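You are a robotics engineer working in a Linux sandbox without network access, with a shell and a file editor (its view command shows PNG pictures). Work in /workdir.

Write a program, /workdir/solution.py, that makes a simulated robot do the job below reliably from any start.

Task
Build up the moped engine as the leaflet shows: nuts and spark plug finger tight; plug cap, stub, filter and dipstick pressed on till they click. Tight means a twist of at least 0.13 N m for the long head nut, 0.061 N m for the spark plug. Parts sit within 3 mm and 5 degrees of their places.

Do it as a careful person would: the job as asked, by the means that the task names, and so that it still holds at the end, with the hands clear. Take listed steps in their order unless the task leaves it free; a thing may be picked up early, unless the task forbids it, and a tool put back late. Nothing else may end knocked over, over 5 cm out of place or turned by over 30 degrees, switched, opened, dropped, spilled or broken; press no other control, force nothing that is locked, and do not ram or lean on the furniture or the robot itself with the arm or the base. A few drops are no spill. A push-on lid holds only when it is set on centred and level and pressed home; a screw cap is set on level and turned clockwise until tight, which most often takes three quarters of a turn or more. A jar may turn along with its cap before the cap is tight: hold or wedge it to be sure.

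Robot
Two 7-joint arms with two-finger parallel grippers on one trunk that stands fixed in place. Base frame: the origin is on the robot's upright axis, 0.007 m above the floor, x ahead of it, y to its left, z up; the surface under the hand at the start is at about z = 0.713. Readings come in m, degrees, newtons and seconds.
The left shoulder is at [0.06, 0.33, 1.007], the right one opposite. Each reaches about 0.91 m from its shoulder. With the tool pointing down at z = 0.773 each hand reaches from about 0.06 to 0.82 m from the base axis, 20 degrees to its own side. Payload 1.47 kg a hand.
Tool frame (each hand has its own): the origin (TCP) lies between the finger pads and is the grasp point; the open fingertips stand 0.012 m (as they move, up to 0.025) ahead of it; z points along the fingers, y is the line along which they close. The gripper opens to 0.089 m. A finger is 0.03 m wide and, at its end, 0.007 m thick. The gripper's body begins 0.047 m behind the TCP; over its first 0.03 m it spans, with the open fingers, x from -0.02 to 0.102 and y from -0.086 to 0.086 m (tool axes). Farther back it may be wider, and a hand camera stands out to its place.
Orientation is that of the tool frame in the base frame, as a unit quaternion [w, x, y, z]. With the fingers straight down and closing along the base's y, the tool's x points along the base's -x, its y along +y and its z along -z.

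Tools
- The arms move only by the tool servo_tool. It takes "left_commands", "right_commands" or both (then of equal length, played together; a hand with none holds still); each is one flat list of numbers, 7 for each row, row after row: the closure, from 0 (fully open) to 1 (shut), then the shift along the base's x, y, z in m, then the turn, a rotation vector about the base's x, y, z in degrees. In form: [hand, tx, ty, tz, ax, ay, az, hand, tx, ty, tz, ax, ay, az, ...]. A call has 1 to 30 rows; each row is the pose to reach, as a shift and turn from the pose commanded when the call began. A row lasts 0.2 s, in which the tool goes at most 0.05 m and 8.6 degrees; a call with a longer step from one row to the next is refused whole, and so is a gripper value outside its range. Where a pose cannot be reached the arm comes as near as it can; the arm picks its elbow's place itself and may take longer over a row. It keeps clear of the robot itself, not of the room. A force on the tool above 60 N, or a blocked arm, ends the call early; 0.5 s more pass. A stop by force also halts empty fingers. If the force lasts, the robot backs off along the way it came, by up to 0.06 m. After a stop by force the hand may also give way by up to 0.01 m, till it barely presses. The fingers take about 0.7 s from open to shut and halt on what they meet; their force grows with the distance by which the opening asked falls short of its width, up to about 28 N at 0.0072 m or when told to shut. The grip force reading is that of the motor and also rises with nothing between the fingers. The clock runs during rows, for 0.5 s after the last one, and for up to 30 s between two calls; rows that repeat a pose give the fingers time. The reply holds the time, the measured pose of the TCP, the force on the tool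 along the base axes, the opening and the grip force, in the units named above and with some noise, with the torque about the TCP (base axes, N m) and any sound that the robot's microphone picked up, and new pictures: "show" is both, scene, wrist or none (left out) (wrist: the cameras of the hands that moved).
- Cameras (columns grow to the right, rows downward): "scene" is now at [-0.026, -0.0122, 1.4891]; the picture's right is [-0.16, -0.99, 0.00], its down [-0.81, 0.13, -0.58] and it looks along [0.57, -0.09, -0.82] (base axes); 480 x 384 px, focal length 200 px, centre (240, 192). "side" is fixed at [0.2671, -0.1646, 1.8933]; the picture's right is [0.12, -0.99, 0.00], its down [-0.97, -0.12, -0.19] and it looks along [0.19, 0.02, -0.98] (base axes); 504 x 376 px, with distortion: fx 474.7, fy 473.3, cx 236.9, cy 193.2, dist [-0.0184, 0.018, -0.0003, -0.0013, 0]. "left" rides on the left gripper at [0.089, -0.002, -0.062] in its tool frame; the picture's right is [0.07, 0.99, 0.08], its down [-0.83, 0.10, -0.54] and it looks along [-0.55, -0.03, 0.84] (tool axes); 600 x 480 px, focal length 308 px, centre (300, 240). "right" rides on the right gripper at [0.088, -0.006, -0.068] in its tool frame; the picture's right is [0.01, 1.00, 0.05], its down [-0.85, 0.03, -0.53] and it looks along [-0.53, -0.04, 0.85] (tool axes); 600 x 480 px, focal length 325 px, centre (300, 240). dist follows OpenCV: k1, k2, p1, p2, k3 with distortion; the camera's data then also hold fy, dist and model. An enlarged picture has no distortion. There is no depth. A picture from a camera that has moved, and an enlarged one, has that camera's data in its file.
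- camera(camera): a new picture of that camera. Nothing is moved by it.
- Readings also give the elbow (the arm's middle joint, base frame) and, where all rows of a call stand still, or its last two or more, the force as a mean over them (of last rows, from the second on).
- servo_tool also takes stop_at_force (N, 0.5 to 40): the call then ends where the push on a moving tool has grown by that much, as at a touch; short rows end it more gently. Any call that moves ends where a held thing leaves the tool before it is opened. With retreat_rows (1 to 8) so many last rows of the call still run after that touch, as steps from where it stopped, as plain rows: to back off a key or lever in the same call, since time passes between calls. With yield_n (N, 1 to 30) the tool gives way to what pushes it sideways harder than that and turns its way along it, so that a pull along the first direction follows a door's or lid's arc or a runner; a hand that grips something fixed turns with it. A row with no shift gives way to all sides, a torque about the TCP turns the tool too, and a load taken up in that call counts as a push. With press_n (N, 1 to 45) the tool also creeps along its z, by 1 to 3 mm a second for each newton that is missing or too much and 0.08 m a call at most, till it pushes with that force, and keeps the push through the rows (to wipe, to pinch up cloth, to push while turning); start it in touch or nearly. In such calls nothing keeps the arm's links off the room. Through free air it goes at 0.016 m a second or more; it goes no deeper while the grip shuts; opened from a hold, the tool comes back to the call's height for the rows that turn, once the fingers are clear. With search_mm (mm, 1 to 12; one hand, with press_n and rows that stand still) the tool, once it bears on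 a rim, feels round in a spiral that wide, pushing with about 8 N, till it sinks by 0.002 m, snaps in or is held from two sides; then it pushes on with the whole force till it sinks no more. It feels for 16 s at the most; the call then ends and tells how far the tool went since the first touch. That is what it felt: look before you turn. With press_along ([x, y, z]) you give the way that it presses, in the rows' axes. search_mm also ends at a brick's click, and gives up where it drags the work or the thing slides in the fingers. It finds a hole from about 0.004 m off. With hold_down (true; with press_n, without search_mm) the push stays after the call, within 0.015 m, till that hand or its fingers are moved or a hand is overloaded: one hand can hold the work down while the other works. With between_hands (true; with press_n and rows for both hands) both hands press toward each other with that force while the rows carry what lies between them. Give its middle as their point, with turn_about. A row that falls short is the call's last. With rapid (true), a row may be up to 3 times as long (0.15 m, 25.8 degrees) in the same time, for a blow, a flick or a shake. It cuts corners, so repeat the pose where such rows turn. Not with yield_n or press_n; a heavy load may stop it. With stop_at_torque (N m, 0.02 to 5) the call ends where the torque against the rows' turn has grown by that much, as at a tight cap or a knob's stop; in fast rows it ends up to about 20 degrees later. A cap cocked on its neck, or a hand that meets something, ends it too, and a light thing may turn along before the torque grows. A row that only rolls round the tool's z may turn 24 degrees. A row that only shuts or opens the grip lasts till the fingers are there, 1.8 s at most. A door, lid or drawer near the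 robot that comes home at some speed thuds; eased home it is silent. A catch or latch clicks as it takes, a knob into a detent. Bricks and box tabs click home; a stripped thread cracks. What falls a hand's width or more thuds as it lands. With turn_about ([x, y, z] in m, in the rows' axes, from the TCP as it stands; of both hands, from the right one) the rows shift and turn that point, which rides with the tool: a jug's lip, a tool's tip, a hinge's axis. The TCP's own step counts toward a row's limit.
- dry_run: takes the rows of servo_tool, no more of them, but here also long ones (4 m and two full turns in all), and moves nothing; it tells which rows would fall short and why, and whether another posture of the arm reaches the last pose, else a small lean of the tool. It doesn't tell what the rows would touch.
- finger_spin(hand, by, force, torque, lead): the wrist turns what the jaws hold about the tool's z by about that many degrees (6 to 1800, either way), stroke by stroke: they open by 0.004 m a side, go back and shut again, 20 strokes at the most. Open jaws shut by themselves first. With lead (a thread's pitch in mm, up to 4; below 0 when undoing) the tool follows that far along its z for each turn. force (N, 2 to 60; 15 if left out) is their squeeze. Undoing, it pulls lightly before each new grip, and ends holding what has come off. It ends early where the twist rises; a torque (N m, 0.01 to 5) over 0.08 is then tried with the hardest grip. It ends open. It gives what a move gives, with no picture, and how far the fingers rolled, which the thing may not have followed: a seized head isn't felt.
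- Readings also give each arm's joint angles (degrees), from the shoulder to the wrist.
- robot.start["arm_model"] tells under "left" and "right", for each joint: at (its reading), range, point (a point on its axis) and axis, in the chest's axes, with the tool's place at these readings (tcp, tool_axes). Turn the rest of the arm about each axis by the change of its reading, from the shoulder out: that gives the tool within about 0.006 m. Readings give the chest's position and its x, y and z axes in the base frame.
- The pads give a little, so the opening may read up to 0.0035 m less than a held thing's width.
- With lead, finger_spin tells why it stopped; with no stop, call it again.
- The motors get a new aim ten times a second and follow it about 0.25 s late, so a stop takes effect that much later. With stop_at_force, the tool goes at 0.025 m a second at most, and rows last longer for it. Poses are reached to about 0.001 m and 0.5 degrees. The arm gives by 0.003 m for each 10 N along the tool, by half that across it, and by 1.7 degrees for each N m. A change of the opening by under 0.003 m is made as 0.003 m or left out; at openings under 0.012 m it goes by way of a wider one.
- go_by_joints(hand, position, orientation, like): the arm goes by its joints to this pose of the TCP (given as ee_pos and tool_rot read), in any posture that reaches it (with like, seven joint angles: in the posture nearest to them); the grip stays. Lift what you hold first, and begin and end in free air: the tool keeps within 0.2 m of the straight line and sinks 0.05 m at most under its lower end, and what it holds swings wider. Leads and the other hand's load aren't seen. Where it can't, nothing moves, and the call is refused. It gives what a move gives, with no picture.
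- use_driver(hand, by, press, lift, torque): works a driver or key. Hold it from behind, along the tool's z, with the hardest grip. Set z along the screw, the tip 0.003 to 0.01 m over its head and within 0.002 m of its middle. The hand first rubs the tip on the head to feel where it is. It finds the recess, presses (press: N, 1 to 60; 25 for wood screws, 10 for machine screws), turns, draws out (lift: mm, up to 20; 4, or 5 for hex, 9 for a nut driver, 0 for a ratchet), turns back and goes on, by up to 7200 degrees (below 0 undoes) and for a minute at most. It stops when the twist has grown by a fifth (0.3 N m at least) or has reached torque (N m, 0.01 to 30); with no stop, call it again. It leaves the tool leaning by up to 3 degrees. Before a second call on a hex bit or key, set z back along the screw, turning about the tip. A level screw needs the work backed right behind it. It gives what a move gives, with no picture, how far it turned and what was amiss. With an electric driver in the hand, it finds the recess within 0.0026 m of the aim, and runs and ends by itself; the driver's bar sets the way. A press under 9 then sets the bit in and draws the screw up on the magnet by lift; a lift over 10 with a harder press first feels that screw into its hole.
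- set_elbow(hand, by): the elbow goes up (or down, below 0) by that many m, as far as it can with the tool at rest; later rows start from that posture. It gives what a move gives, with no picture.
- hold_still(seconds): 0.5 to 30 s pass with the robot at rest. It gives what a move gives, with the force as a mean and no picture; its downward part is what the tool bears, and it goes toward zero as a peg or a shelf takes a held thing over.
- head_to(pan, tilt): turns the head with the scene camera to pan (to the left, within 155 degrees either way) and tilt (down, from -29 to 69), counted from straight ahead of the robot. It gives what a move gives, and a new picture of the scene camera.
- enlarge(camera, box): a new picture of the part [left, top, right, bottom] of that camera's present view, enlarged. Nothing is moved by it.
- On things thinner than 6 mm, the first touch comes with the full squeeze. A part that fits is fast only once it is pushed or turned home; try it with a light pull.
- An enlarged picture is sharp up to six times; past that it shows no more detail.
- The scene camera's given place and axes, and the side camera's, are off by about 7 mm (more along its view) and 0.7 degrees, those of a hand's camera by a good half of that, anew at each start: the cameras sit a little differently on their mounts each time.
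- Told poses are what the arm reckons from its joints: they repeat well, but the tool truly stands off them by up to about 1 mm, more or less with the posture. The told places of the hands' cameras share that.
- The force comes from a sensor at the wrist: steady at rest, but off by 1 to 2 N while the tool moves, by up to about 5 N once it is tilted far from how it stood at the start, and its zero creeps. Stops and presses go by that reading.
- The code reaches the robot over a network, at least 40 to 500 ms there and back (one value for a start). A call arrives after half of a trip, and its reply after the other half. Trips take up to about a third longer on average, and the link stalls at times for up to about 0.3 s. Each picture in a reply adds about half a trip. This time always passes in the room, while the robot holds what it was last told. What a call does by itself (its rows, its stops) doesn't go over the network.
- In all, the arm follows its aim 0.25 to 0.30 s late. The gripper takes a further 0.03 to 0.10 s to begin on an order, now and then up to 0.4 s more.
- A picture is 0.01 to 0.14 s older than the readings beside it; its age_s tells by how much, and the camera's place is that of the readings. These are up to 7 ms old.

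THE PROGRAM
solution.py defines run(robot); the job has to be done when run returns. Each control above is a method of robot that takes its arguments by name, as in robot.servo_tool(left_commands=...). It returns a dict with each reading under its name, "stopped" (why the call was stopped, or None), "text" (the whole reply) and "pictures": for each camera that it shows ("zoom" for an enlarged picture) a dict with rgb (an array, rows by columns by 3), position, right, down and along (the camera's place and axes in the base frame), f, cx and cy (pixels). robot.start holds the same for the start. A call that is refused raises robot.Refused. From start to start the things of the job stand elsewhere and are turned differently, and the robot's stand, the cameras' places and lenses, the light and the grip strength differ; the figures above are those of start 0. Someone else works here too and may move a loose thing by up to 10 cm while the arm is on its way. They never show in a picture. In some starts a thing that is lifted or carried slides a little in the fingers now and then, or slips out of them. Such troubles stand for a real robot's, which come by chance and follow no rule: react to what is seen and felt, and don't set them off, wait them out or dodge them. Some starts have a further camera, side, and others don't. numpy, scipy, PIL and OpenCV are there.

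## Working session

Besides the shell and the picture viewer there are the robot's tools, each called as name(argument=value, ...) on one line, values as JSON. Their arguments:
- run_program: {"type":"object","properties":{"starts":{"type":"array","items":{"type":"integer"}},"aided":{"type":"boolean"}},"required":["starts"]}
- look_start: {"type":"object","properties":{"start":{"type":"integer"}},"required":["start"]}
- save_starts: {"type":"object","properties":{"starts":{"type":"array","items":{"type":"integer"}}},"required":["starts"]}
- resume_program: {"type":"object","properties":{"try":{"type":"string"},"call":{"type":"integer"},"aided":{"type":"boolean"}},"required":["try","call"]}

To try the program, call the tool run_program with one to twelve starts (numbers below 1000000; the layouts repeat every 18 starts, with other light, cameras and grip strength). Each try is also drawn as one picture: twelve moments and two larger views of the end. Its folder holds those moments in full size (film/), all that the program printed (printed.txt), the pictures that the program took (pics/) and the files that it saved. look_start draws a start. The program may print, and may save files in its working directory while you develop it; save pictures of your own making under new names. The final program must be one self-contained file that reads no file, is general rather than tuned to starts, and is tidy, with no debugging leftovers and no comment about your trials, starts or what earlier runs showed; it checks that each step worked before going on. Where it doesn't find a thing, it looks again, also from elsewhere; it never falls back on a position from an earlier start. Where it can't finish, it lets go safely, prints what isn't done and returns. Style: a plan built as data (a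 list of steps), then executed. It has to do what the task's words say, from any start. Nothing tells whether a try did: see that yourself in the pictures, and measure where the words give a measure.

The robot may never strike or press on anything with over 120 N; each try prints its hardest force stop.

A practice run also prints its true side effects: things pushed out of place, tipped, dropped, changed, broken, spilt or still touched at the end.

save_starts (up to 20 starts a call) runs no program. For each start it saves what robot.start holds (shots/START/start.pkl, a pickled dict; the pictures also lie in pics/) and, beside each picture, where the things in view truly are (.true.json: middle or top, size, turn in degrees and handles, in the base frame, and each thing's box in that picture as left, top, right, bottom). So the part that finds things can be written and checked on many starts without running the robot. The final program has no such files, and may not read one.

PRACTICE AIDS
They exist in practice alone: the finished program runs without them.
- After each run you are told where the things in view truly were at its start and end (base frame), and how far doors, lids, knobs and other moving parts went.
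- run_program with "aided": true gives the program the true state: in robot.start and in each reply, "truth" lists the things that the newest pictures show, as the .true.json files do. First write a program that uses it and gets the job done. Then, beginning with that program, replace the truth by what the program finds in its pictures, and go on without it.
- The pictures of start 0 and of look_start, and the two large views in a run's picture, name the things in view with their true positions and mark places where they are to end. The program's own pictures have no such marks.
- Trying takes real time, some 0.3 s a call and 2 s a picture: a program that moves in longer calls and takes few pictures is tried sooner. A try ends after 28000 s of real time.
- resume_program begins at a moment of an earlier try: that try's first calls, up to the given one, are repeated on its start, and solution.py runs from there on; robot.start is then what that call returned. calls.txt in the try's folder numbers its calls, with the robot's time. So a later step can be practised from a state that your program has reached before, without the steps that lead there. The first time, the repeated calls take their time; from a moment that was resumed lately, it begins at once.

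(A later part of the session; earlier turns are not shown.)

```bash
cd /workdir && cat src/90_job.py
```

```text
# ---------------------------------------------------------------- doing the job

OPENING = 9 * MM


def hand_pose(yaw, lean):
    """Fingers down, then leaning with the camera on the upper side if the lean is positive."""
    return turn(Z, yaw) @ turn(Y, lean) @ DOWN


def grasp_pose(point, yaw, lean, width, depth):
    """The tool pose with the point amid the pads, whose lowest corner is then that far below it."""
    slope, side = np.tan(np.radians(abs(lean))) + 1e-9, np.copysign(1, lean)
    chord = -depth * slope, min(depth / slope, 2 * HALF_FINGER * np.hypot(1, slope) - depth * slope)
    corner = point - depth * Z - side * np.mean(chord) * hand_pose(yaw, 0)[:3, 0]
    return shift(corner) @ hand_pose(yaw, lean) @ shift(side * HALF_FINGER, 0, -fingertip(width))


def raised(T, by):
    return shift(by * Z) @ T


class Job:
    def __init__(self, robot):
        self.robot, self.bench = robot, Bench()
        self.arms = right, left = [Arm(robot, self.bench, name) for name in ("right", "left")]
        right.other, left.other = left, right
        self.last = right

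    def overview(self):
        picture = self.robot.head_to(pan=0, tilt=52)["pictures"]["scene"]
        return View(picture, told_pose(picture))

    def sweep(self, arm):
        """Views of the table from all round that arm's side."""
        views = []
        arm.other.park()
        arm.set_gap(FULL_GAP)
        for x, y, z, yaw, lean in SURVEY:
            options = [[shift(x, arm.side * (y - by), z) @ hand_pose(arm.side * yaw, lean)] for by in (0, 0.07, 0.14)]
            costs = arm.costs(options, FULL_GAP) + (0, 0.1, 0.2)
            if np.isfinite(costs.min()):
                arm.travel(*options[costs.argmin()])
                views.append(arm.look())
        arm.park()
        return views

    def survey(self):
        bench, views, spots = self.bench, [], []
        bench.find_table(self.overview())
        bench.unexplored = [Thing(Shape(bulk=[block(700, 1200, 0, 220)], size=MM), bench.table.pose)]
        for arm in self.arms:
            arm.park()
        overview = self.overview()
        bench.find_table(overview)
        for arm in self.arms:
            own = self.sweep(arm)
            arm.fix, seen = calibrate(own)
            for view in own:
                view.camera = view.camera @ arm.fix
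            views += own
            spots += list(seen)
        bench.find_engine(views, np.array(spots))
        bench.find_leaflet(overview, views)
        bench.find_table(overview, views)
        bench.find_kit(views)
        bench.unexplored = []

    def view_of(self, part):
        """Takes a hand to where its camera sees the part from close by."""
        poses = [shift(part.middle) @ hand_pose(yaw, lean) @ shift(-0.02, 0, -distance)
                 for distance in (0.13, 0.22) for lean in (20, 0, 40) for yaw in range(0, 360, 30)]
        points = apply(part.pose, part.shape.corners[::5])
        extra = np.repeat([0, 0.1, 0.1, 0.2, 0.3, 0.3], 12)
        for k, T in enumerate(poses):
            eye = apply(T, self.arms[0].eye)
            extra[k] += 3 * np.any([t.hides(points, eye, -MM) for t in self.bench.things(part)], 0).mean()
        costs = np.array([arm.costs([[T] for T in poses], FULL_GAP) + extra for arm in self.arms])
        which, k = np.unravel_index(costs.argmin(), costs.shape)
        arm = self.arms[which]
        arm.other.park()
        arm.travel(poses[k])
        return arm, arm.look(part.middle + grid(*[part.shape.radius + 0.01] * 2))

    def inspect(self, part):
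        """Looks at a part from close by and corrects its pose. Returns the view, or None if it is not there."""
        arm, view = self.view_of(part)
        bench = self.bench
        rest = round(angle(part.pose[:3, 2], Z)), (apply(part.pose, part.shape.corners)[:, 2].min() - bench.height) / MM
        fit = bench.recognise(part.kind, part.middle, [view], [rest], 8 * MM, bench.things(part))
        note("locate", part, fit, [view])
        self.last = arm
        if fit.score > 0.45:
            part.pose = fit.pose
            return view

    def look_round(self, arm):
        """Whole views from above where the hand is."""
        views, place = [], np.r_[arm.tool[:2, 3], self.bench.height]
        for lean in (35, 10, -5):
            options = [[shift(place) @ hand_pose(yaw, lean) @ shift(-0.3 * Z)] for yaw in range(0, 360, 30)]
            costs = arm.costs(options, FULL_GAP)
            if np.isfinite(costs.min()):
                arm.travel(*options[costs.argmin()])
                arm.set_gap(FULL_GAP)
                views.append(arm.look())
        return views

    def locate(self, kind):
        """A loose part of that kind, and a close view of it."""
        bench = self.bench
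        for look in (None, lambda: self.look_round(self.last), lambda: sum(map(self.sweep, self.arms), [])):
            if look:
                leads = [Thing(bench.shape(kind), fit.pose, kind) for fit in bench.find(kind, look(), 1)[:2] if fit.score > 0.2]
                bench.parts += leads
            else:
                leads = [part for part in bench.all_of(kind) if part not in bench.mounted][:1]
            for k, part in enumerate(leads):
                view = self.inspect(part)
                if view:
                    bench.parts = [p for p in bench.parts if p not in leads[k + 1:]]
                    return part, view
                bench.parts.remove(part)
        raise Trouble(f"no {kind.name} is to be seen")

    def seat(self, step):
        return self.bench.engine.pose @ shift(np.multiply(step.seat, self.bench.size))

    def height(self, part, step):
        """How far the part is above its seat, in mm of the nominal size."""
        return (part.pose - self.seat(step))[2, 3] / self.bench.size

    def grasps(self, part, hold):
        """Families of tool poses that grip the part where it rests; those of one family hold it alike."""
        size, axis = self.bench.size, part.pose[:3, 2]
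        if abs(axis[2]) < 0.7:
            families = [[heading(axis)], [heading(axis) + 180]]
        else:
            families = [heading(part.pose[:, 0]) + np.arange(0, 360, part.kind.period or 15)]
        floor = self.bench.height if part.kind.period == 180 else part.bottom
        for yaws, z, lean in itertools.product(families, hold.heights, (0, 10, 20, 30, 42, 54, -10, -20)):
            if abs(lean) <= hold.lean:
                point, aside = apply(part.pose, z * size * Z), np.sign(lean) * hold.aside * size * X
                depth = min(hold.depth * size, point[2] - floor - 0.5 * MM)
                yield [grasp_pose(point + apply(turn(Z, y), aside), y, lean, hold.width * size, depth) for y in yaws]

    @staticmethod
    def pick_way(grasp):
        return [grasp @ shift(-by * Z) for by in (0.06, 0.025, 0.003)] + [raised(grasp, 0.004)]

    def seat_way(self, step, tool):
        """The way to a tool pose that holds the part in its seat; it begins where the camera sees past the part."""
        size = self.bench.size
        clear, loose = (step.mouth - step.seat[2]) * size, step.loose * size
        away = unit(np.maximum(tool[:3, :3] @ (-0.85, 0, -0.53), (-1, -1, 0)))
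        way = [raised(tool, by) for by in (clear + 0.025, clear, (clear + loose) / 2, loose)]
        return [shift(0.075 * away) @ way[0], *way] if step.hold.width > 50 else way

    def choose(self, part, step):
        """The easiest way to take the part to its seat: the arm, its grasp, and the part's turn in the seat."""
        gap, options = step.hold.width * self.bench.size + OPENING, []
        turns = [turn(Z, by) for by in range(0, 360, 180 if part.kind.period == 180 else 15)]
        families = list(self.grasps(part, step.hold))
        for arm in self.arms:
            picks = arm.costs([self.pick_way(g) for family in families for g in family], gap, [part])
            for family, pick in zip(families, picks.reshape(len(families), -1)):
                if np.isfinite(pick.min()):
                    grasp = family[pick.argmin()]
                    tools = self.seat(step) @ turns @ inv(part.pose) @ grasp
                    put = arm.costs([self.seat_way(step, tool) for tool in tools], gap, [part])
                    lean = angle(grasp[:3, 2], -part.pose[:3, 2]) ** 2 + angle(grasp[:3, 2], -Z) ** 2 / 2
                    options.append((lean / 80 ** 2 + pick.min() + put.min(), arm, grasp, turns[put.argmin()]))
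        return min(options, key=lambda option: option[0], default=(np.inf, None, None, None))

    def pick(self, arm, part, grasp, hold, view):
        bench, width = self.bench, hold.width * self.bench.size
        arm.other.park()
        arm.set_gap(width + OPENING)
        arm.travel(*self.pick_way(grasp))
        views = [view, arm.look(part.middle + grid(*[part.shape.radius + 0.005] * 2))]
        fit = refine(part.shape, part.pose, views, (3, 3, 1, 0, 0, 5), screens=bench.things(part))
        note("hover", part, fit, views)
        if likeness(part.shape, fit.pose, views[1:], bench.things(part)) < 0.35:
            raise Trouble(f"the {part.kind.name} has been moved")
        grasp, part.pose = fit.pose @ inv(part.pose) @ grasp, fit.pose
        arm.move(grasp @ shift(-0.03 * Z))
        if arm.feel(raised(grasp, 3 * MM), 4):
            arm.move(grasp @ shift(-0.06 * Z))
            raise Trouble(f"something is in the way to the {part.kind.name}")
        reach = (fingertip(width + OPENING) - fingertip(width)) * grasp[2, 2]
        low = Thing(finger_shape(width), grasp).bottom - part.bottom
        if arm.feel(raised(grasp, -reach - 3 * MM if 0 < low < MM else 0), 3, 0.008):
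            arm.move(raised(arm.tool, reach + 0.5 * MM))
        arm.set_gap(0)
        print("  gripped", round(arm.gap / bench.size, 1), ((arm.tool - grasp)[:3, 3] / MM).round(1))
        if abs(arm.gap - width) > 4 * MM:
            arm.set_gap(width + OPENING)
            arm.move(raised(arm.tool, 0.05))
            raise Trouble(f"the fingers missed the {part.kind.name}")
        arm.held, arm.grip = part, inv(arm.tool) @ part.pose
        arm.grip[1, 3] -= apply(arm.grip, hold.heights[0] * bench.size * Z)[1]
        arm.move(raised(arm.tool, 0.03), 0.06)

    def measure_grip(self, arm):
        """Sees how the part sits in the fingers, and tells whether it has slid."""
        part, axes = arm.held, arm.tool[:3, :3]
        view = arm.look(part.middle + grid(*[0.7 * part.shape.radius + 5 * MM] * 2, (X, Y, Z)))
        screens, pads = self.bench.things(part), apply(arm.tool, (fingertip(arm.gap) - 5 * MM) * Z)
        poses = [about(pads, turn(axes[:, 1], by)) @ part.pose for by in range(-21, 22, 3)]
        slid = search(part.shape, poses, grid(10 * MM, 0.8 * MM, axes.T[::2]), [view], 0.4 * MM, screens, 200)[0]
        kept, slid = (refine(part.shape, T, [view], (1, 0.3, 1, 1, 3, 1), 1.5 * MM, screens, axes)
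                      for T in (part.pose, slid.pose))
        fit = slid if slid.score > kept.score + 0.04 else kept
        note("grip", part, fit, [view], arm.tool)
        moved = norm(apply(fit.pose - part.pose, part.shape.corners), axis=1).max()
        arm.grip, part.pose = inv(arm.tool) @ fit.pose, fit.pose
        return moved > 2 * MM

    def insert(self, arm, step, turned):
        """Brings the held part over its seat, feels it onto what guides it, and slides it down."""
        bench, part = self.bench, arm.held
        clear = step.mouth - step.seat[2]

        def tool(height=0):
            return raised(self.seat(step) @ turned @ inv(arm.grip), height * bench.size)

        def report(tag):
            print("  " + tag, ((part.pose - self.seat(step))[:3, 3] / bench.size).round(1))

        arm.travel(*self.seat_way(step, tool()))
        for attempt in range(5):
            self.measure_grip(arm)
            bench.sight_engine(arm.look(apply(self.seat(step), grid(0.05, 0.05) + clear * bench.size * Z)))
            heights = np.arange(step.loose, -4, -0.5)
            hand = np.r_[arm.hand(arm.gap), arm.hand(arm.gap + OPENING)]
            free = bench.crowding(carried(np.array([tool(h) for h in heights]), hand), [part]).max(1) < 0.85
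            lowest = heights[max(np.cumprod(free).sum() - 1, 0)]
            arm.move(tool(clear + 18))
            arm.feel(tool(clear + 3), 4)
            touched = arm.feel(tool(lowest), 4, 0.012)
            report(f"low {lowest} felt")
            if touched and self.height(part, step) > clear - 4 and not self.measure_grip(arm):
                arm.bear_down(8, 2, search_mm=3)
                report("searched")
            if not touched or self.height(part, step) < clear - 3:
                if touched and (step.push > 8 or self.height(part, step) > step.loose):
                    arm.feel(tool(lowest), step.push, 0.012)
                    report("pushed")
                note("in", part, None, [arm.look(part.middle + grid(0.04, 0.04))])
                arm.held = None
                arm.set_gap(arm.gap + OPENING)
                arm.move(tool(clear + 30), 0.08)
                return
            arm.move(tool(clear + 20))
            arm.move(self.seat_way(step, tool())[0])
        raise Trouble(f"the {part.kind.name} does not go on")

    def check_on_seat(self, arm, part, step):
        """Sees where on the way to its seat the part is."""
        bench = self.bench
        view = arm.look(part.middle + grid(0.05, 0.05))
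        bench.sight_engine(view)
        seat, screens = self.seat(step), bench.things(part)
        poses = [seat @ turn(Z, by) for by in (range(0, 60, 6) if part.kind.period == 60 else [0])]
        heights = np.arange(-12, step.mouth - step.seat[2], 0.5)[:, None] * bench.size * Z
        fit = search(part.shape, poses, heights, [view], 0.6 * MM, screens, 200)[0]
        fit = refine(part.shape, fit.pose, [view], (0.1, 0.1, 2, 0.5, 0.5, 3), 1.5 * MM, screens)
        part.pose = seat
        note("after", part, fit, [view])
        part.pose = fit.pose

    def come_over(self, part, step, gap):
        """Takes a hand upright over the part. Returns the arm and the tool pose in which it fastens the part."""
        def tool(yaw):
            return shift(apply(part.pose, step.fasten.height * self.bench.size * Z) + fingertip(gap) * Z) @ hand_pose(yaw, 0)

        yaws = range(0, 360, 30)
        ways = [[raised(tool(yaw), by) for by in (0.04, 0.004)] for yaw in yaws]
        costs = np.array([arm.costs(ways, gap, [part]) for arm in self.arms])
        which, k = np.unravel_index(costs.argmin(), costs.shape)
        arm = self.arms[which]
        arm.other.park()
        arm.travel(*ways[k])
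        arm.set_gap(gap)
        self.check_on_seat(arm, part, step)
        return arm, tool(yaws[k])

    def screw(self, part, step):
        arm, tool = self.come_over(part, step, step.hold.width * self.bench.size + OPENING)
        arm.move(raised(tool, 0.025))
        arm.feel(tool)
        for _ in range(5):
            if arm.call("finger_spin", hand=arm.name, by=1800, lead=step.fasten.pitch, torque=step.fasten.torque):
                break
        print("  spun", ((arm.tool - tool)[:3, 3] / MM).round(1))
        arm.closure = closure(arm.gap)
        arm.move(raised(arm.tool, 0.04), 0.08)
        return arm

    def press(self, part, step):
        arm, tool = self.come_over(part, step, 4 * MM)
        arm.move(raised(tool, 0.01))
        arm.feel(raised(tool, -0.02), 4, 0.012)
        for force in (10, 20, 30, 45):
            arm.bear_down(force, 8)
            print("  pressed", force, ((arm.tool - tool)[:3, 3] / MM).round(1), arm.force)
        arm.move(raised(arm.tool, 0.04), 0.08)
        return arm

    def do(self, step):
        for attempt in range(3):
            try:
                part, view = self.locate(step.kind)
                cost, arm, grasp, turned = self.choose(part, step)
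                if np.isinf(cost):
                    raise Trouble("no grasp")
                print("  plan", round(cost, 2), arm.name, round(angle(grasp[:3, 2], -Z)))
                self.pick(arm, part, grasp, step.hold, view)
                self.insert(arm, step, turned)
                if step.fasten:
                    arm = {Screw: self.screw, Press: self.press}[type(step.fasten)](part, step)
                self.check_on_seat(arm, part, step)
                self.bench.mounted.append(part)
                return
            except Trouble as trouble:
                print("  TROUBLE", trouble)
                for arm in self.arms:
                    if arm.held and isinstance(trouble, Slipped):
                        self.last = arm
                        self.bench.parts.remove(arm.held)
                        arm.held = None
                    elif arm.held:
                        raise
        raise Trouble("gave up")
```

```bash
cd /workdir && cat src/30_views.py src/35_fitting.py src/40_parts.py
```

```text
# ---------------------------------------------------------------- pictures

def told_pose(picture):
    axes = np.array([picture["right"], picture["down"], picture["along"]]).T
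    return pose(Rotation.from_matrix(axes).as_matrix(), picture["position"])


def sample(image, pixels):
    """Image values at (column, row) positions, whatever the layout of these."""
    flat = np.nan_to_num(pixels.reshape(-1, 2) - 0.5).clip(-9, 9999).astype(np.float32)
    padded = np.pad(flat, ((0, 1024 - len(flat) % 1024), (0, 0))).reshape(-1, 1024, 2)
    values = cv2.remap(image, padded, None, cv2.INTER_LINEAR, borderMode=cv2.BORDER_REPLICATE)
    return values.reshape(-1, *image.shape[2:])[:len(flat)].reshape(pixels.shape[:-1] + image.shape[2:])


def edge_field(tones, grain=0.008):
    """Edge direction as a doubled angle, of length 1 on a clear edge and near 0 on plain ground."""
    du, dv = (cv2.Scharr(tones, cv2.CV_32F, *order, scale=1 / 32) for order in ((1, 0), (0, 1)))
    uu, vv, uv = (cv2.transform(product, np.ones((1, 3))) for product in (du * du, dv * dv, du * dv))
    power = uu + vv + max(9 * np.median((uu + vv)[::4, ::4]), grain ** 2)
    return np.dstack([(uu - vv) / power, 2 * uv / power])


class View:
    """A picture, its camera's pose, and the things that ride in front of that camera."""

    def __init__(self, picture, camera, screens=()):
        self.rgb, self.f, self.centre = picture["rgb"], picture["f"], np.array([picture["cx"], picture["cy"]])
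        self.size = np.array(self.rgb.shape[1::-1])
        self.camera, self.screens, self.blurs, self.ground = camera, list(screens), {}, None

    @property
    def eye(self):
        return self.camera[:3, 3]

    @property
    def lens(self):
        """Takes an offset from the eye to homogeneous array indices."""
        return self.camera[:3, :3] @ [[self.f, 0, 0], [0, self.f, 0], [*self.centre - 0.5, 1]]

    def project(self, points):
        local = (points - self.eye) @ self.camera[:3, :3]
        return self.centre + self.f * local[..., :2] / np.maximum(local[..., 2:], 1e-3)

    def rays(self, pixels):
        return unit(np.c_[(pixels - self.centre) / self.f, np.ones(len(pixels))]) @ self.camera[:3, :3].T

    def pixel_size(self, point):
        return max((point - self.eye) @ self.camera[:3, 2], 1e-3) / self.f

    def sees(self, points, screens=()):
        pixels = self.project(points)
        seen = ((pixels > 2) & (pixels < self.size - 2)).all(1)
        for group, margin in ((self.screens, 0.6 * MM), (screens, -0.4 * MM)):
            for thing in group:
                seen[seen] = ~thing.hides(points[seen], self.eye, margin)
        return seen

    def cover(self, things):
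        """A picture that is 1 on these things and 0 elsewhere."""
        mask = np.zeros(self.rgb.shape[:2], np.uint8)
        for thing in things:
            for piece in thing.shape.pieces:
                corners = self.project(apply(thing.pose, piece.reshape(-1, 3))).clip(-9999, 9999)
                cv2.fillConvexPoly(mask, cv2.convexHull(corners.astype(np.int32)), 1)
        return mask

    def without_print(self, width):
        """This view with dark marks of up to that angular width wiped off bright ground."""
        rgb = cv2.morphologyEx(self.rgb, cv2.MORPH_CLOSE, np.ones((int(width * self.f) | 1,) * 2))
        return View(dict(rgb=rgb, f=self.f, cx=self.centre[0], cy=self.centre[1]), self.camera, self.screens)

    def flatten(self, image, cells):
        """An image of this view, laid onto a flat grid of points."""
        rows, columns = np.array(cells.shape[:2]) - 1
        origin = cells[0, 0]
        frame = np.c_[(cells[0, -1] - origin) / columns, (cells[-1, 0] - origin) / rows, origin - self.eye]
        return cv2.warpPerspective(image, self.lens.T @ frame, (columns + 1, rows + 1),
                                   flags=cv2.INTER_LINEAR | cv2.WARP_INVERSE_MAP)

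    @cached_property
    def smooth(self):
        return cv2.GaussianBlur(self.rgb.astype(np.float32), (0, 0), 0.8)

    @cached_property
    def grain(self):
        return max(1.0, 2 * np.median(norm(np.diff(self.smooth[::4], axis=1), axis=2)))

    @cached_property
    def tones(self):
        """Lightness and two colour differences, scaled so that an edge counts alike in light and shade."""
        red, green, blue = np.log(self.smooth + 40).transpose(2, 0, 1)
        return np.dstack([(red + green + blue) / 3, 1.3 * (red - green), (red + green) / 2 - blue])

    @cached_property
    def edges(self):
        return edge_field(self.tones)

    def blurred_edges(self, pixels):
        level = round(2 * np.log2(np.clip(pixels, 0.5, 30)))
        if level not in self.blurs:
            self.blurs[level] = cv2.GaussianBlur(self.edges, (0, 0), 2 ** (level / 2))
        return self.blurs[level]


def track_features(views):
    """Spots that several views show: for each sighting its spot, its view and its ray in the camera."""
    sift = cv2.SIFT_create(1500, contrastThreshold=0.008, enable_precise_upscale=True)
    pixels, looks = [], []
    for view in views:
        keys, look = sift.detectAndCompute(cv2.cvtColor(view.rgb, cv2.COLOR_RGB2GRAY), None)
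        at = np.array([k.pt for k in keys]) + 0.5
        clear = view.sees(view.eye + view.rays(at))
        pixels.append(at[clear])
        looks.append(np.sqrt(look[clear] / look[clear].sum(1, keepdims=True)))
    links = []
    for i, j in itertools.combinations(range(len(views)), 2):
        pairs = cv2.BFMatcher().knnMatch(looks[i], looks[j], k=2)
        a, b, doubt = np.array([(m.queryIdx, m.trainIdx, m.distance / (n.distance + 1e-9)) for m, n in pairs]).T
        a, b = a.astype(int), b.astype(int)
        ray_a, ray_b, base = views[i].rays(pixels[i][a]), views[j].rays(pixels[j][b]), views[j].eye - views[i].eye
        across = np.cross(ray_a, ray_b)
        depths = [np.sum(np.cross(base, r) * across, 1) / (np.sum(across ** 2, 1) + 1e-9) for r in (ray_b, ray_a)]
        good = (doubt < 0.82) & (abs(unit(across) @ base) < 0.03) & (np.min(depths, 0) > 0.15)
        links += [(d, (i, m), (j, n)) for d, m, n in zip(doubt[good], a[good], b[good])]
    group = {}
    for _, a, b in sorted(links):
        one, other = group.get(a, (a,)), group.get(b, (b,))
        if not {v for v, _ in one} & {v for v, _ in other}:
            group.update(dict.fromkeys(one + other, one + other))
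    rows = np.array([(spot, v, *(pixels[v][k] - views[v].centre) / views[v].f, 1)
                     for spot, sightings in enumerate(sorted(set(group.values()))) for v, k in sightings])
    return rows[:, 0].astype(int), rows[:, 1].astype(int), unit(rows[:, 2:])


def calibrate(views):
    """The correction to a hand camera's pose under which its views agree, and the spots that they show."""
    spot, index, ray = track_features(views)
    cameras = np.array([v.camera for v in views])
    spread = np.array([4 * MM, 4 * MM, 15 * MM, 0.01, 0.01, 0.01])

    def correction(x):
        return pose(Rotation.from_rotvec(x[3:]).as_matrix(), x[:3])

    def meet(x, use):
        at = (cameras @ correction(x))[index]
        sight = np.einsum("nij,nj->ni", at[:, :3, :3], ray)
        across = (np.eye(3) - sight[:, :, None] * sight[:, None]) * (use + 1e-6)[:, None, None]
        firsts = np.flatnonzero(np.diff(spot, prepend=-1))
        spots = np.linalg.solve(np.add.reduceat(across, firsts) + 1e-15 * np.eye(3),
                                np.add.reduceat(across @ at[:, :3, 3:], firsts))[..., 0]
        return (unit(spots[spot] - at[:, :3, 3]) - sight) * views[0].f, spots

    def cost(x, use, soft):
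        miss = meet(x, use)[0][use]
        return np.r_[(miss / np.sqrt(1 + np.sum(miss ** 2, 1, keepdims=True) / soft ** 2)).ravel(), 0.3 * x / spread]

    x = np.zeros(6)
    for soft in (8, 3, 1.2, 0.7):
        use = np.ones(len(spot), bool)
        for _ in range(4):
            miss = norm(meet(x, use)[0], axis=1) * use
            use &= (miss < 2 * soft) | (miss < ndimage.maximum(miss, spot, spot))
            use &= np.bincount(spot, use)[spot] > 1
        x = least_squares(cost, x, x_scale=spread, args=(use, soft), max_nfev=30).x
    miss, spots = meet(x, use)
    sound = np.bincount(spot, use & (norm(miss, axis=1) < 0.7)) > 1
    if sound.sum() < 60:
        raise Trouble("the hand camera's pictures do not agree")
    return correction(x), spots[sound]


# ---------------------------------------------------------------- fitting shapes to pictures

Fit = namedtuple("Fit", "pose score growth")


def outline(shape, T, view, count, screens=()):
    """Points of a shape's edges that a view shows: in the base frame, in pixels, and the edges' normals there."""
    points, directions = shape.contour(apply(inv(T), view.eye), count)
    points, directions = apply(T, points), directions @ T[:3, :3].T
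    seen = view.sees(points, screens)
    points, pixels = points[seen], view.project(points[seen])
    along = unit(view.project(points + 0.1 * MM * directions[seen]) - pixels)
    return points, pixels, along[:, ::-1] * (1, -1)


def nearest_edges(view, pixels, normals, reach):
    """How far along each normal the picture has an edge (pixels), and how clear that edge is (0 to 1)."""
    step = max(0.6, reach / 12)
    offsets = np.arange(-np.ceil(reach / step) - 2, np.ceil(reach / step) + 3) * step
    across = pixels[:, None] + offsets[:, None] * normals[:, None]
    aside = np.linspace(-3, 3, 5)[:, None, None, None] * (normals[:, None, ::-1] * (1, -1))
    profile = sample(view.smooth, across + aside).mean(0)
    slope = norm(profile[:, 2:] - profile[:, :-2], axis=2) / (2 * step)
    before, here, after = slope[:, :-2], slope[:, 1:-1], slope[:, 2:]
    clarity = here ** 2 / (here ** 2 + view.grain ** 2)
    merit = clarity * here ** 0.4 * np.exp(-1.5 * (offsets[2:-2] / reach) ** 2) * ((here >= before) & (here > after))
    best = np.arange(len(pixels)), merit.argmax(1)
    vertex = (after - before)[best] / np.maximum(2 * (2 * here - before - after)[best], 1e-9)
    return offsets[2:-2][best[1]] + step * vertex.clip(-1, 1), clarity[best] * (merit[best] > 0)


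def doubled(normals):
    return np.c_[normals[:, 0] ** 2 - normals[:, 1] ** 2, 2 * normals[:, 0] * normals[:, 1]]


def agreement(view, pixels, normals):
    """For each point, how well the picture's edges run the way that the normals ask (-1 to 1)."""
    return np.sum(sample(view.edges, pixels) * doubled(normals), 1)


def likeness(shape, T, views, screens=()):
    """The share of a shape's edges that the views bear out; little counts if most of it is hidden."""
    values = np.concatenate([agreement(v, *outline(shape, T, v, 300, screens)[1:]) for v in views])
    return values.sum() / max(len(values), 50 * len(views))


def refine(shape, T, views, slack, reach=2.5 * MM, screens=(), axes=np.eye(3), growth=0.0, count=300):
    """Moves a shape onto the pictures' edges. Slack is how far it may shift (mm) and turn (degrees) by the axes."""
    spread = np.r_[np.multiply(slack[:3], MM), np.radians(slack[3:]), growth]
    moved, size = np.zeros(7), 1.0
    for window in np.r_[reach, np.geomspace(reach, 0.45 * MM, 6), 0.45 * MM]:
        centre, rows, misses = apply(T, shape.middle), [np.eye(7)], [-moved]
        for view in views:
            points, pixels, normals = outline(shape, T, view, count, screens)
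            if len(points) < 3:
                continue
            span = max(window / view.pixel_size(centre), 1.8)
            miss, clarity = nearest_edges(view, pixels, normals, span)
            motions = [*axes.T[:, None], *np.cross(axes.T[:, None], points - centre), points - T[:3, 3]]
            rates = np.array([np.sum((view.project(points + 1e-5 * m) - pixels) * normals, 1) / 1e-5 for m in motions])
            noise = np.hypot(0.8, 0.25 * MM / view.pixel_size(centre))
            weight = np.sqrt(clarity / (1 + (3 * miss / span) ** 2)) / noise
            rows.append(rates.T * spread * weight[:, None])
            misses.append(miss * weight)
        step = np.linalg.lstsq(np.concatenate(rows), np.concatenate(misses), rcond=None)[0]
        moved += step
        step = step * spread
        size *= 1 + step[6]
        change = pose(Rotation.from_rotvec(axes @ step[3:6]).as_matrix(), axes @ step[:3])
        T = about(centre, change) @ T @ pose(np.eye(3) * (1 + step[6]))
    return Fit(pose(T[:3, :3] / size, T[:3, 3]), likeness(shape, T, views, screens), size)


def search(shape, poses, offsets, views, blur, screens=(), count=90):
    """Tries each pose at each offset; returns the poses at their best offsets as fits, the likeliest first."""
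    scores, counted = np.zeros((len(poses), len(offsets))), np.zeros(len(poses))
    for view in views:
        field = view.blurred_edges(blur / view.pixel_size(poses[0][:3, 3]))
        lens = view.lens
        moves = (offsets @ lens).T.astype(np.float32)
        for k, T in enumerate(poses):
            points, _, normals = outline(shape, T, view, count, screens)
            if len(points):
                u, v, w = (m[:, None] + p for m, p in zip(moves, ((points - view.eye) @ lens).T.astype(np.float32)))
                found = cv2.remap(field, u / w, v / w, cv2.INTER_NEAREST).reshape(len(offsets), -1)
                scores[k] += found @ doubled(normals).ravel().astype(np.float32)
                counted[k] += len(points)
    scores /= np.maximum(counted, 0.2 * count * len(views))[:, None]
    return [Fit(shift(offsets[scores[k].argmax()]) @ poses[k], scores[k].max(), 1) for k in np.argsort(-scores.max(1))]


def grid(reach, step, axes=(X, Y)):
    line = np.arange(-round(reach / step), round(reach / step) + 1) * step
    return np.array(list(itertools.product(line, repeat=len(axes)))) @ np.array(axes)


# ---------------------------------------------------------------- the kit (mm, at its nominal size)

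STUDS = [(-24, -22), (24, 22), (-24, 22), (24, -22)]
STUD_TOP, DECK, CASE_TOP = 207.5, 100, 90
INTAKE, OIL_HOLE = (86, 0), (140, 0)


def holes(bore, radius, z):
    return [disc(bore, z, 48)] + [disc(radius, z, at=stud) for stud in STUDS]


ENGINE = dict(
    solids=[block(235, 140, 0, 4, at=(57.5, 0)), block(122, 65.3, 89, CASE_TOP, at=(95, 0)),
            block(68.4, 61.5, 85, 99), lathe((17.8, DECK), (17.8, 142.4), (17.2, 143.4)),
            *(lathe((2.7, DECK), (2.7, 192), (3, 192), (3, 206), (2, STUD_TOP), sides=16, at=s) for s in STUDS)],
    bulk=[block(202, 63, 4, 89, at=(61, 0)),
          apply(shift(0, 0, 50) @ turn(X, 90), lathe((38, -52), (38, 53), (33, 58)))],
    marks=[disc(11.9, CASE_TOP, at=INTAKE), disc(4.3, CASE_TOP, at=OIL_HOLE),
           *(disc(4.9, 6, 16, (x, y)) for x in (-48, 163) for y in (-58, 58))])

# hue: None for bare metal; period: the turn (degrees) after which it looks alike, 0 if it is round;
# ring: radius and height of the round edge that gives it away when it stands; face: those of a circle of its hue;
# rests: the ways it may be found, as its tilt and the height of what it rests on.
Kind = namedtuple("Kind", "name hue period ring face rests drawing")

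BASE_GASKET = Kind("base gasket", 175, 180, (20, 1.5), (24, 1.5), [(0, 16), (0, 0)], dict(
    solids=[block(68.1, 58.1, 0, 1.5, 5.3)], marks=holes(20, 4, 1.5)))
HEAD_GASKET = Kind("copper head gasket", 43, 180, (20, 1.5), (24, 1.5), [(0, 16), (0, 0)], dict(
    solids=[block(64.1, 58.1, 0, 1.5, 5.3)], marks=holes(20, 4, 1.5)))
BARREL = Kind("cylinder barrel", None, 180, (19.6, 66), (25, 66), [(0, 0)], dict(
    solids=[block(96.2, 60.1, 61, 62.9, 11.6)], bulk=[block(62, 60, 0, 66, 5.4), block(95, 59.5, 10, 61, 12)],
    marks=[*holes(19.6, 3.9, 66), slab(62.2, 60.1, 66, 5.4)]))
HEAD = Kind("cylinder head", None, 180, (7, 22), (14, 22), [(0, 0)], dict(
    solids=[block(2.3, w, 8, 32, at=(s * x, 0)) for s in (-1, 1) for x, w in ((36.5, 55), (41.5, 51), (46.5, 45.4))],
    bulk=[block(66, 60, 0, 22, 6), block(95.4, 60, 2, 5, 10)],
    marks=[*holes(7.1, 3.9, 22), slab(66.1, 60.1, 22, 6), slab(95.6, 60.1, 5, 10)]))
WASHER = Kind("washer", 62, 0, (7.65, 4), (6, 4), [(0, 16), (0, 0)], dict(
    solids=[lathe((7.65, 0), (7.65, 4))], marks=[disc(4.1, 4)]))
NUT = Kind("head nut", None, 60, (6.8, 22), (2, 13), [(90, 0), (0, 0)], dict(
    solids=[lathe((7.5, 0), (7.5, 22.1), sides=6), lathe((6.15, 22.1), (6.15, 23.9), (3.5, 26.5))],
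    marks=[disc(3.3, 0)[::-1]]))
PLUG = Kind("spark plug", None, 0, (6, 59), (2, 42), [(95, 0), (0, 0), (0, 6)], dict(
    solids=[lathe((5.6, 0), (6.5, 1), (6.5, 13), (9.5, 13), (9.5, 16)), lathe((6, 24), (6, 59), (2.7, 59), (2.7, 66))],
    bulk=[lathe((10, 16), (10, 24))]))
CAP = Kind("plug cap", 20, 0, (7, 43), (4, 22), [(90, 0), (0, 0)], dict(
    solids=[lathe((10.2, 0), (10.2, 29.8), (7.5, 34), (7.5, 41.8), (6, 44))], marks=[disc(8, 0)[::-1]]))
DIPSTICK = Kind("dipstick", 238, 0, (10, 48), (4, 40), [(90, 0), (0, 6)], dict(
    solids=[lathe((2.4, 0), (3.45, 2), (3.45, 18.6), (4.75, 21.9), (4.75, 30), (10.6, 30), (10.6, 47.2), (9, 49))]))
STUB = Kind("intake stub", None, 0, (6.9, 29), (14, 19), [(0, 0), (0, 6)], dict(
    solids=[lathe((11.5, 0), (11.5, 9.6), (18, 9.6), (18, 19.4), (9.9, 19.4), (9.9, 25), (8.8, 29))],
    marks=[disc(6.9, 29)]))
FILTER = Kind("air filter", None, 0, (21.9, 46), (10, 46), [(0, 0)], dict(
    solids=[lathe((14, 0), (14, 15.4), (21.9, 15.4), (21.9, 46))]))

DRILLED_BLOCK = Kind("drilled block", 47, 180, None, (10, 17), [(0, 0), (90, 0)], dict(solids=[block(40, 115, 0, 17)]))
CUBE = Kind("wooden cube", 47, 90, None, (13, 36), [(0, 0)], dict(solids=[block(35.5, 35.5, 0, 35.5)]))
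PEG_BOARD = Kind("peg board", 47, 180, None, (9, 16), [(0, 0)], dict(solids=[block(32, 180, 0, 16)]))
GASKET_REST = Kind("gasket rest", 47, 180, None, (12, 15), [(0, 0)], dict(solids=[block(40, 190, 0, 15)]))

# What is on the bench, and how many of each; the plainer to see, the earlier it is looked for.
KIT = [(BARREL, 1), (BASE_GASKET, 1), (HEAD_GASKET, 1), (HEAD, 1), (FILTER, 1), (PEG_BOARD, 1), (DRILLED_BLOCK, 1),
       (CUBE, 1), (WASHER, 4), (CAP, 1), (DIPSTICK, 1), (PLUG, 1), (STUB, 1), (NUT, 4)]

LEAFLET = dict(solids=[apply(turn(Y, 25), block(3, 420, 0, 310))], bulk=[block(190, 420, 0, 3, at=(95, 0))])
TABLE = dict(bulk=[block(700, 1200, -30, 0)], marks=[slab(700, 1200, 0)])
WALLS = dict(bulk=[block(3000, 1000, -1000, 2000, at=(0, 1095)), block(1000, 3000, -1000, 2000, at=(845, 0))])
STAND = dict(bulk=[block(400, 960, 0, 745, at=(-40, 0)), lathe((35, 0), (35, 1550), at=(-60, 0)),
                   *(lathe((62, 700), (62, 900), at=(60, y)) for y in (-330, 330))])


class Thing:
    """Something in the room: its shape and where it was last seen. A part has a kind, too."""

    def __init__(self, shape, at, kind=None):
        self.shape, self.pose, self.kind = shape, at, kind

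    @property
    def middle(self):
        return apply(self.pose, self.shape.middle)

    @property
    def top(self):
        return apply(self.pose, self.shape.corners)[:, 2].max()

    @property
    def bottom(self):
        return apply(self.pose, self.shape.corners)[:, 2].min()

    def distance(self, points):
        return self.shape.distance(apply(inv(self.pose), points))

    def hides(self, points, eye, margin):
        back = inv(self.pose)
        return self.shape.hides(apply(back, points), apply(back, eye), margin)


def resting(shape, tilt):
    """The pose of a shape that rests, so tilted, with its middle over the origin."""
    T = turn(Y, tilt) @ shift(-shape.middle)
    return shift(-Z * apply(T, shape.corners)[:, 2].min()) @ T
```

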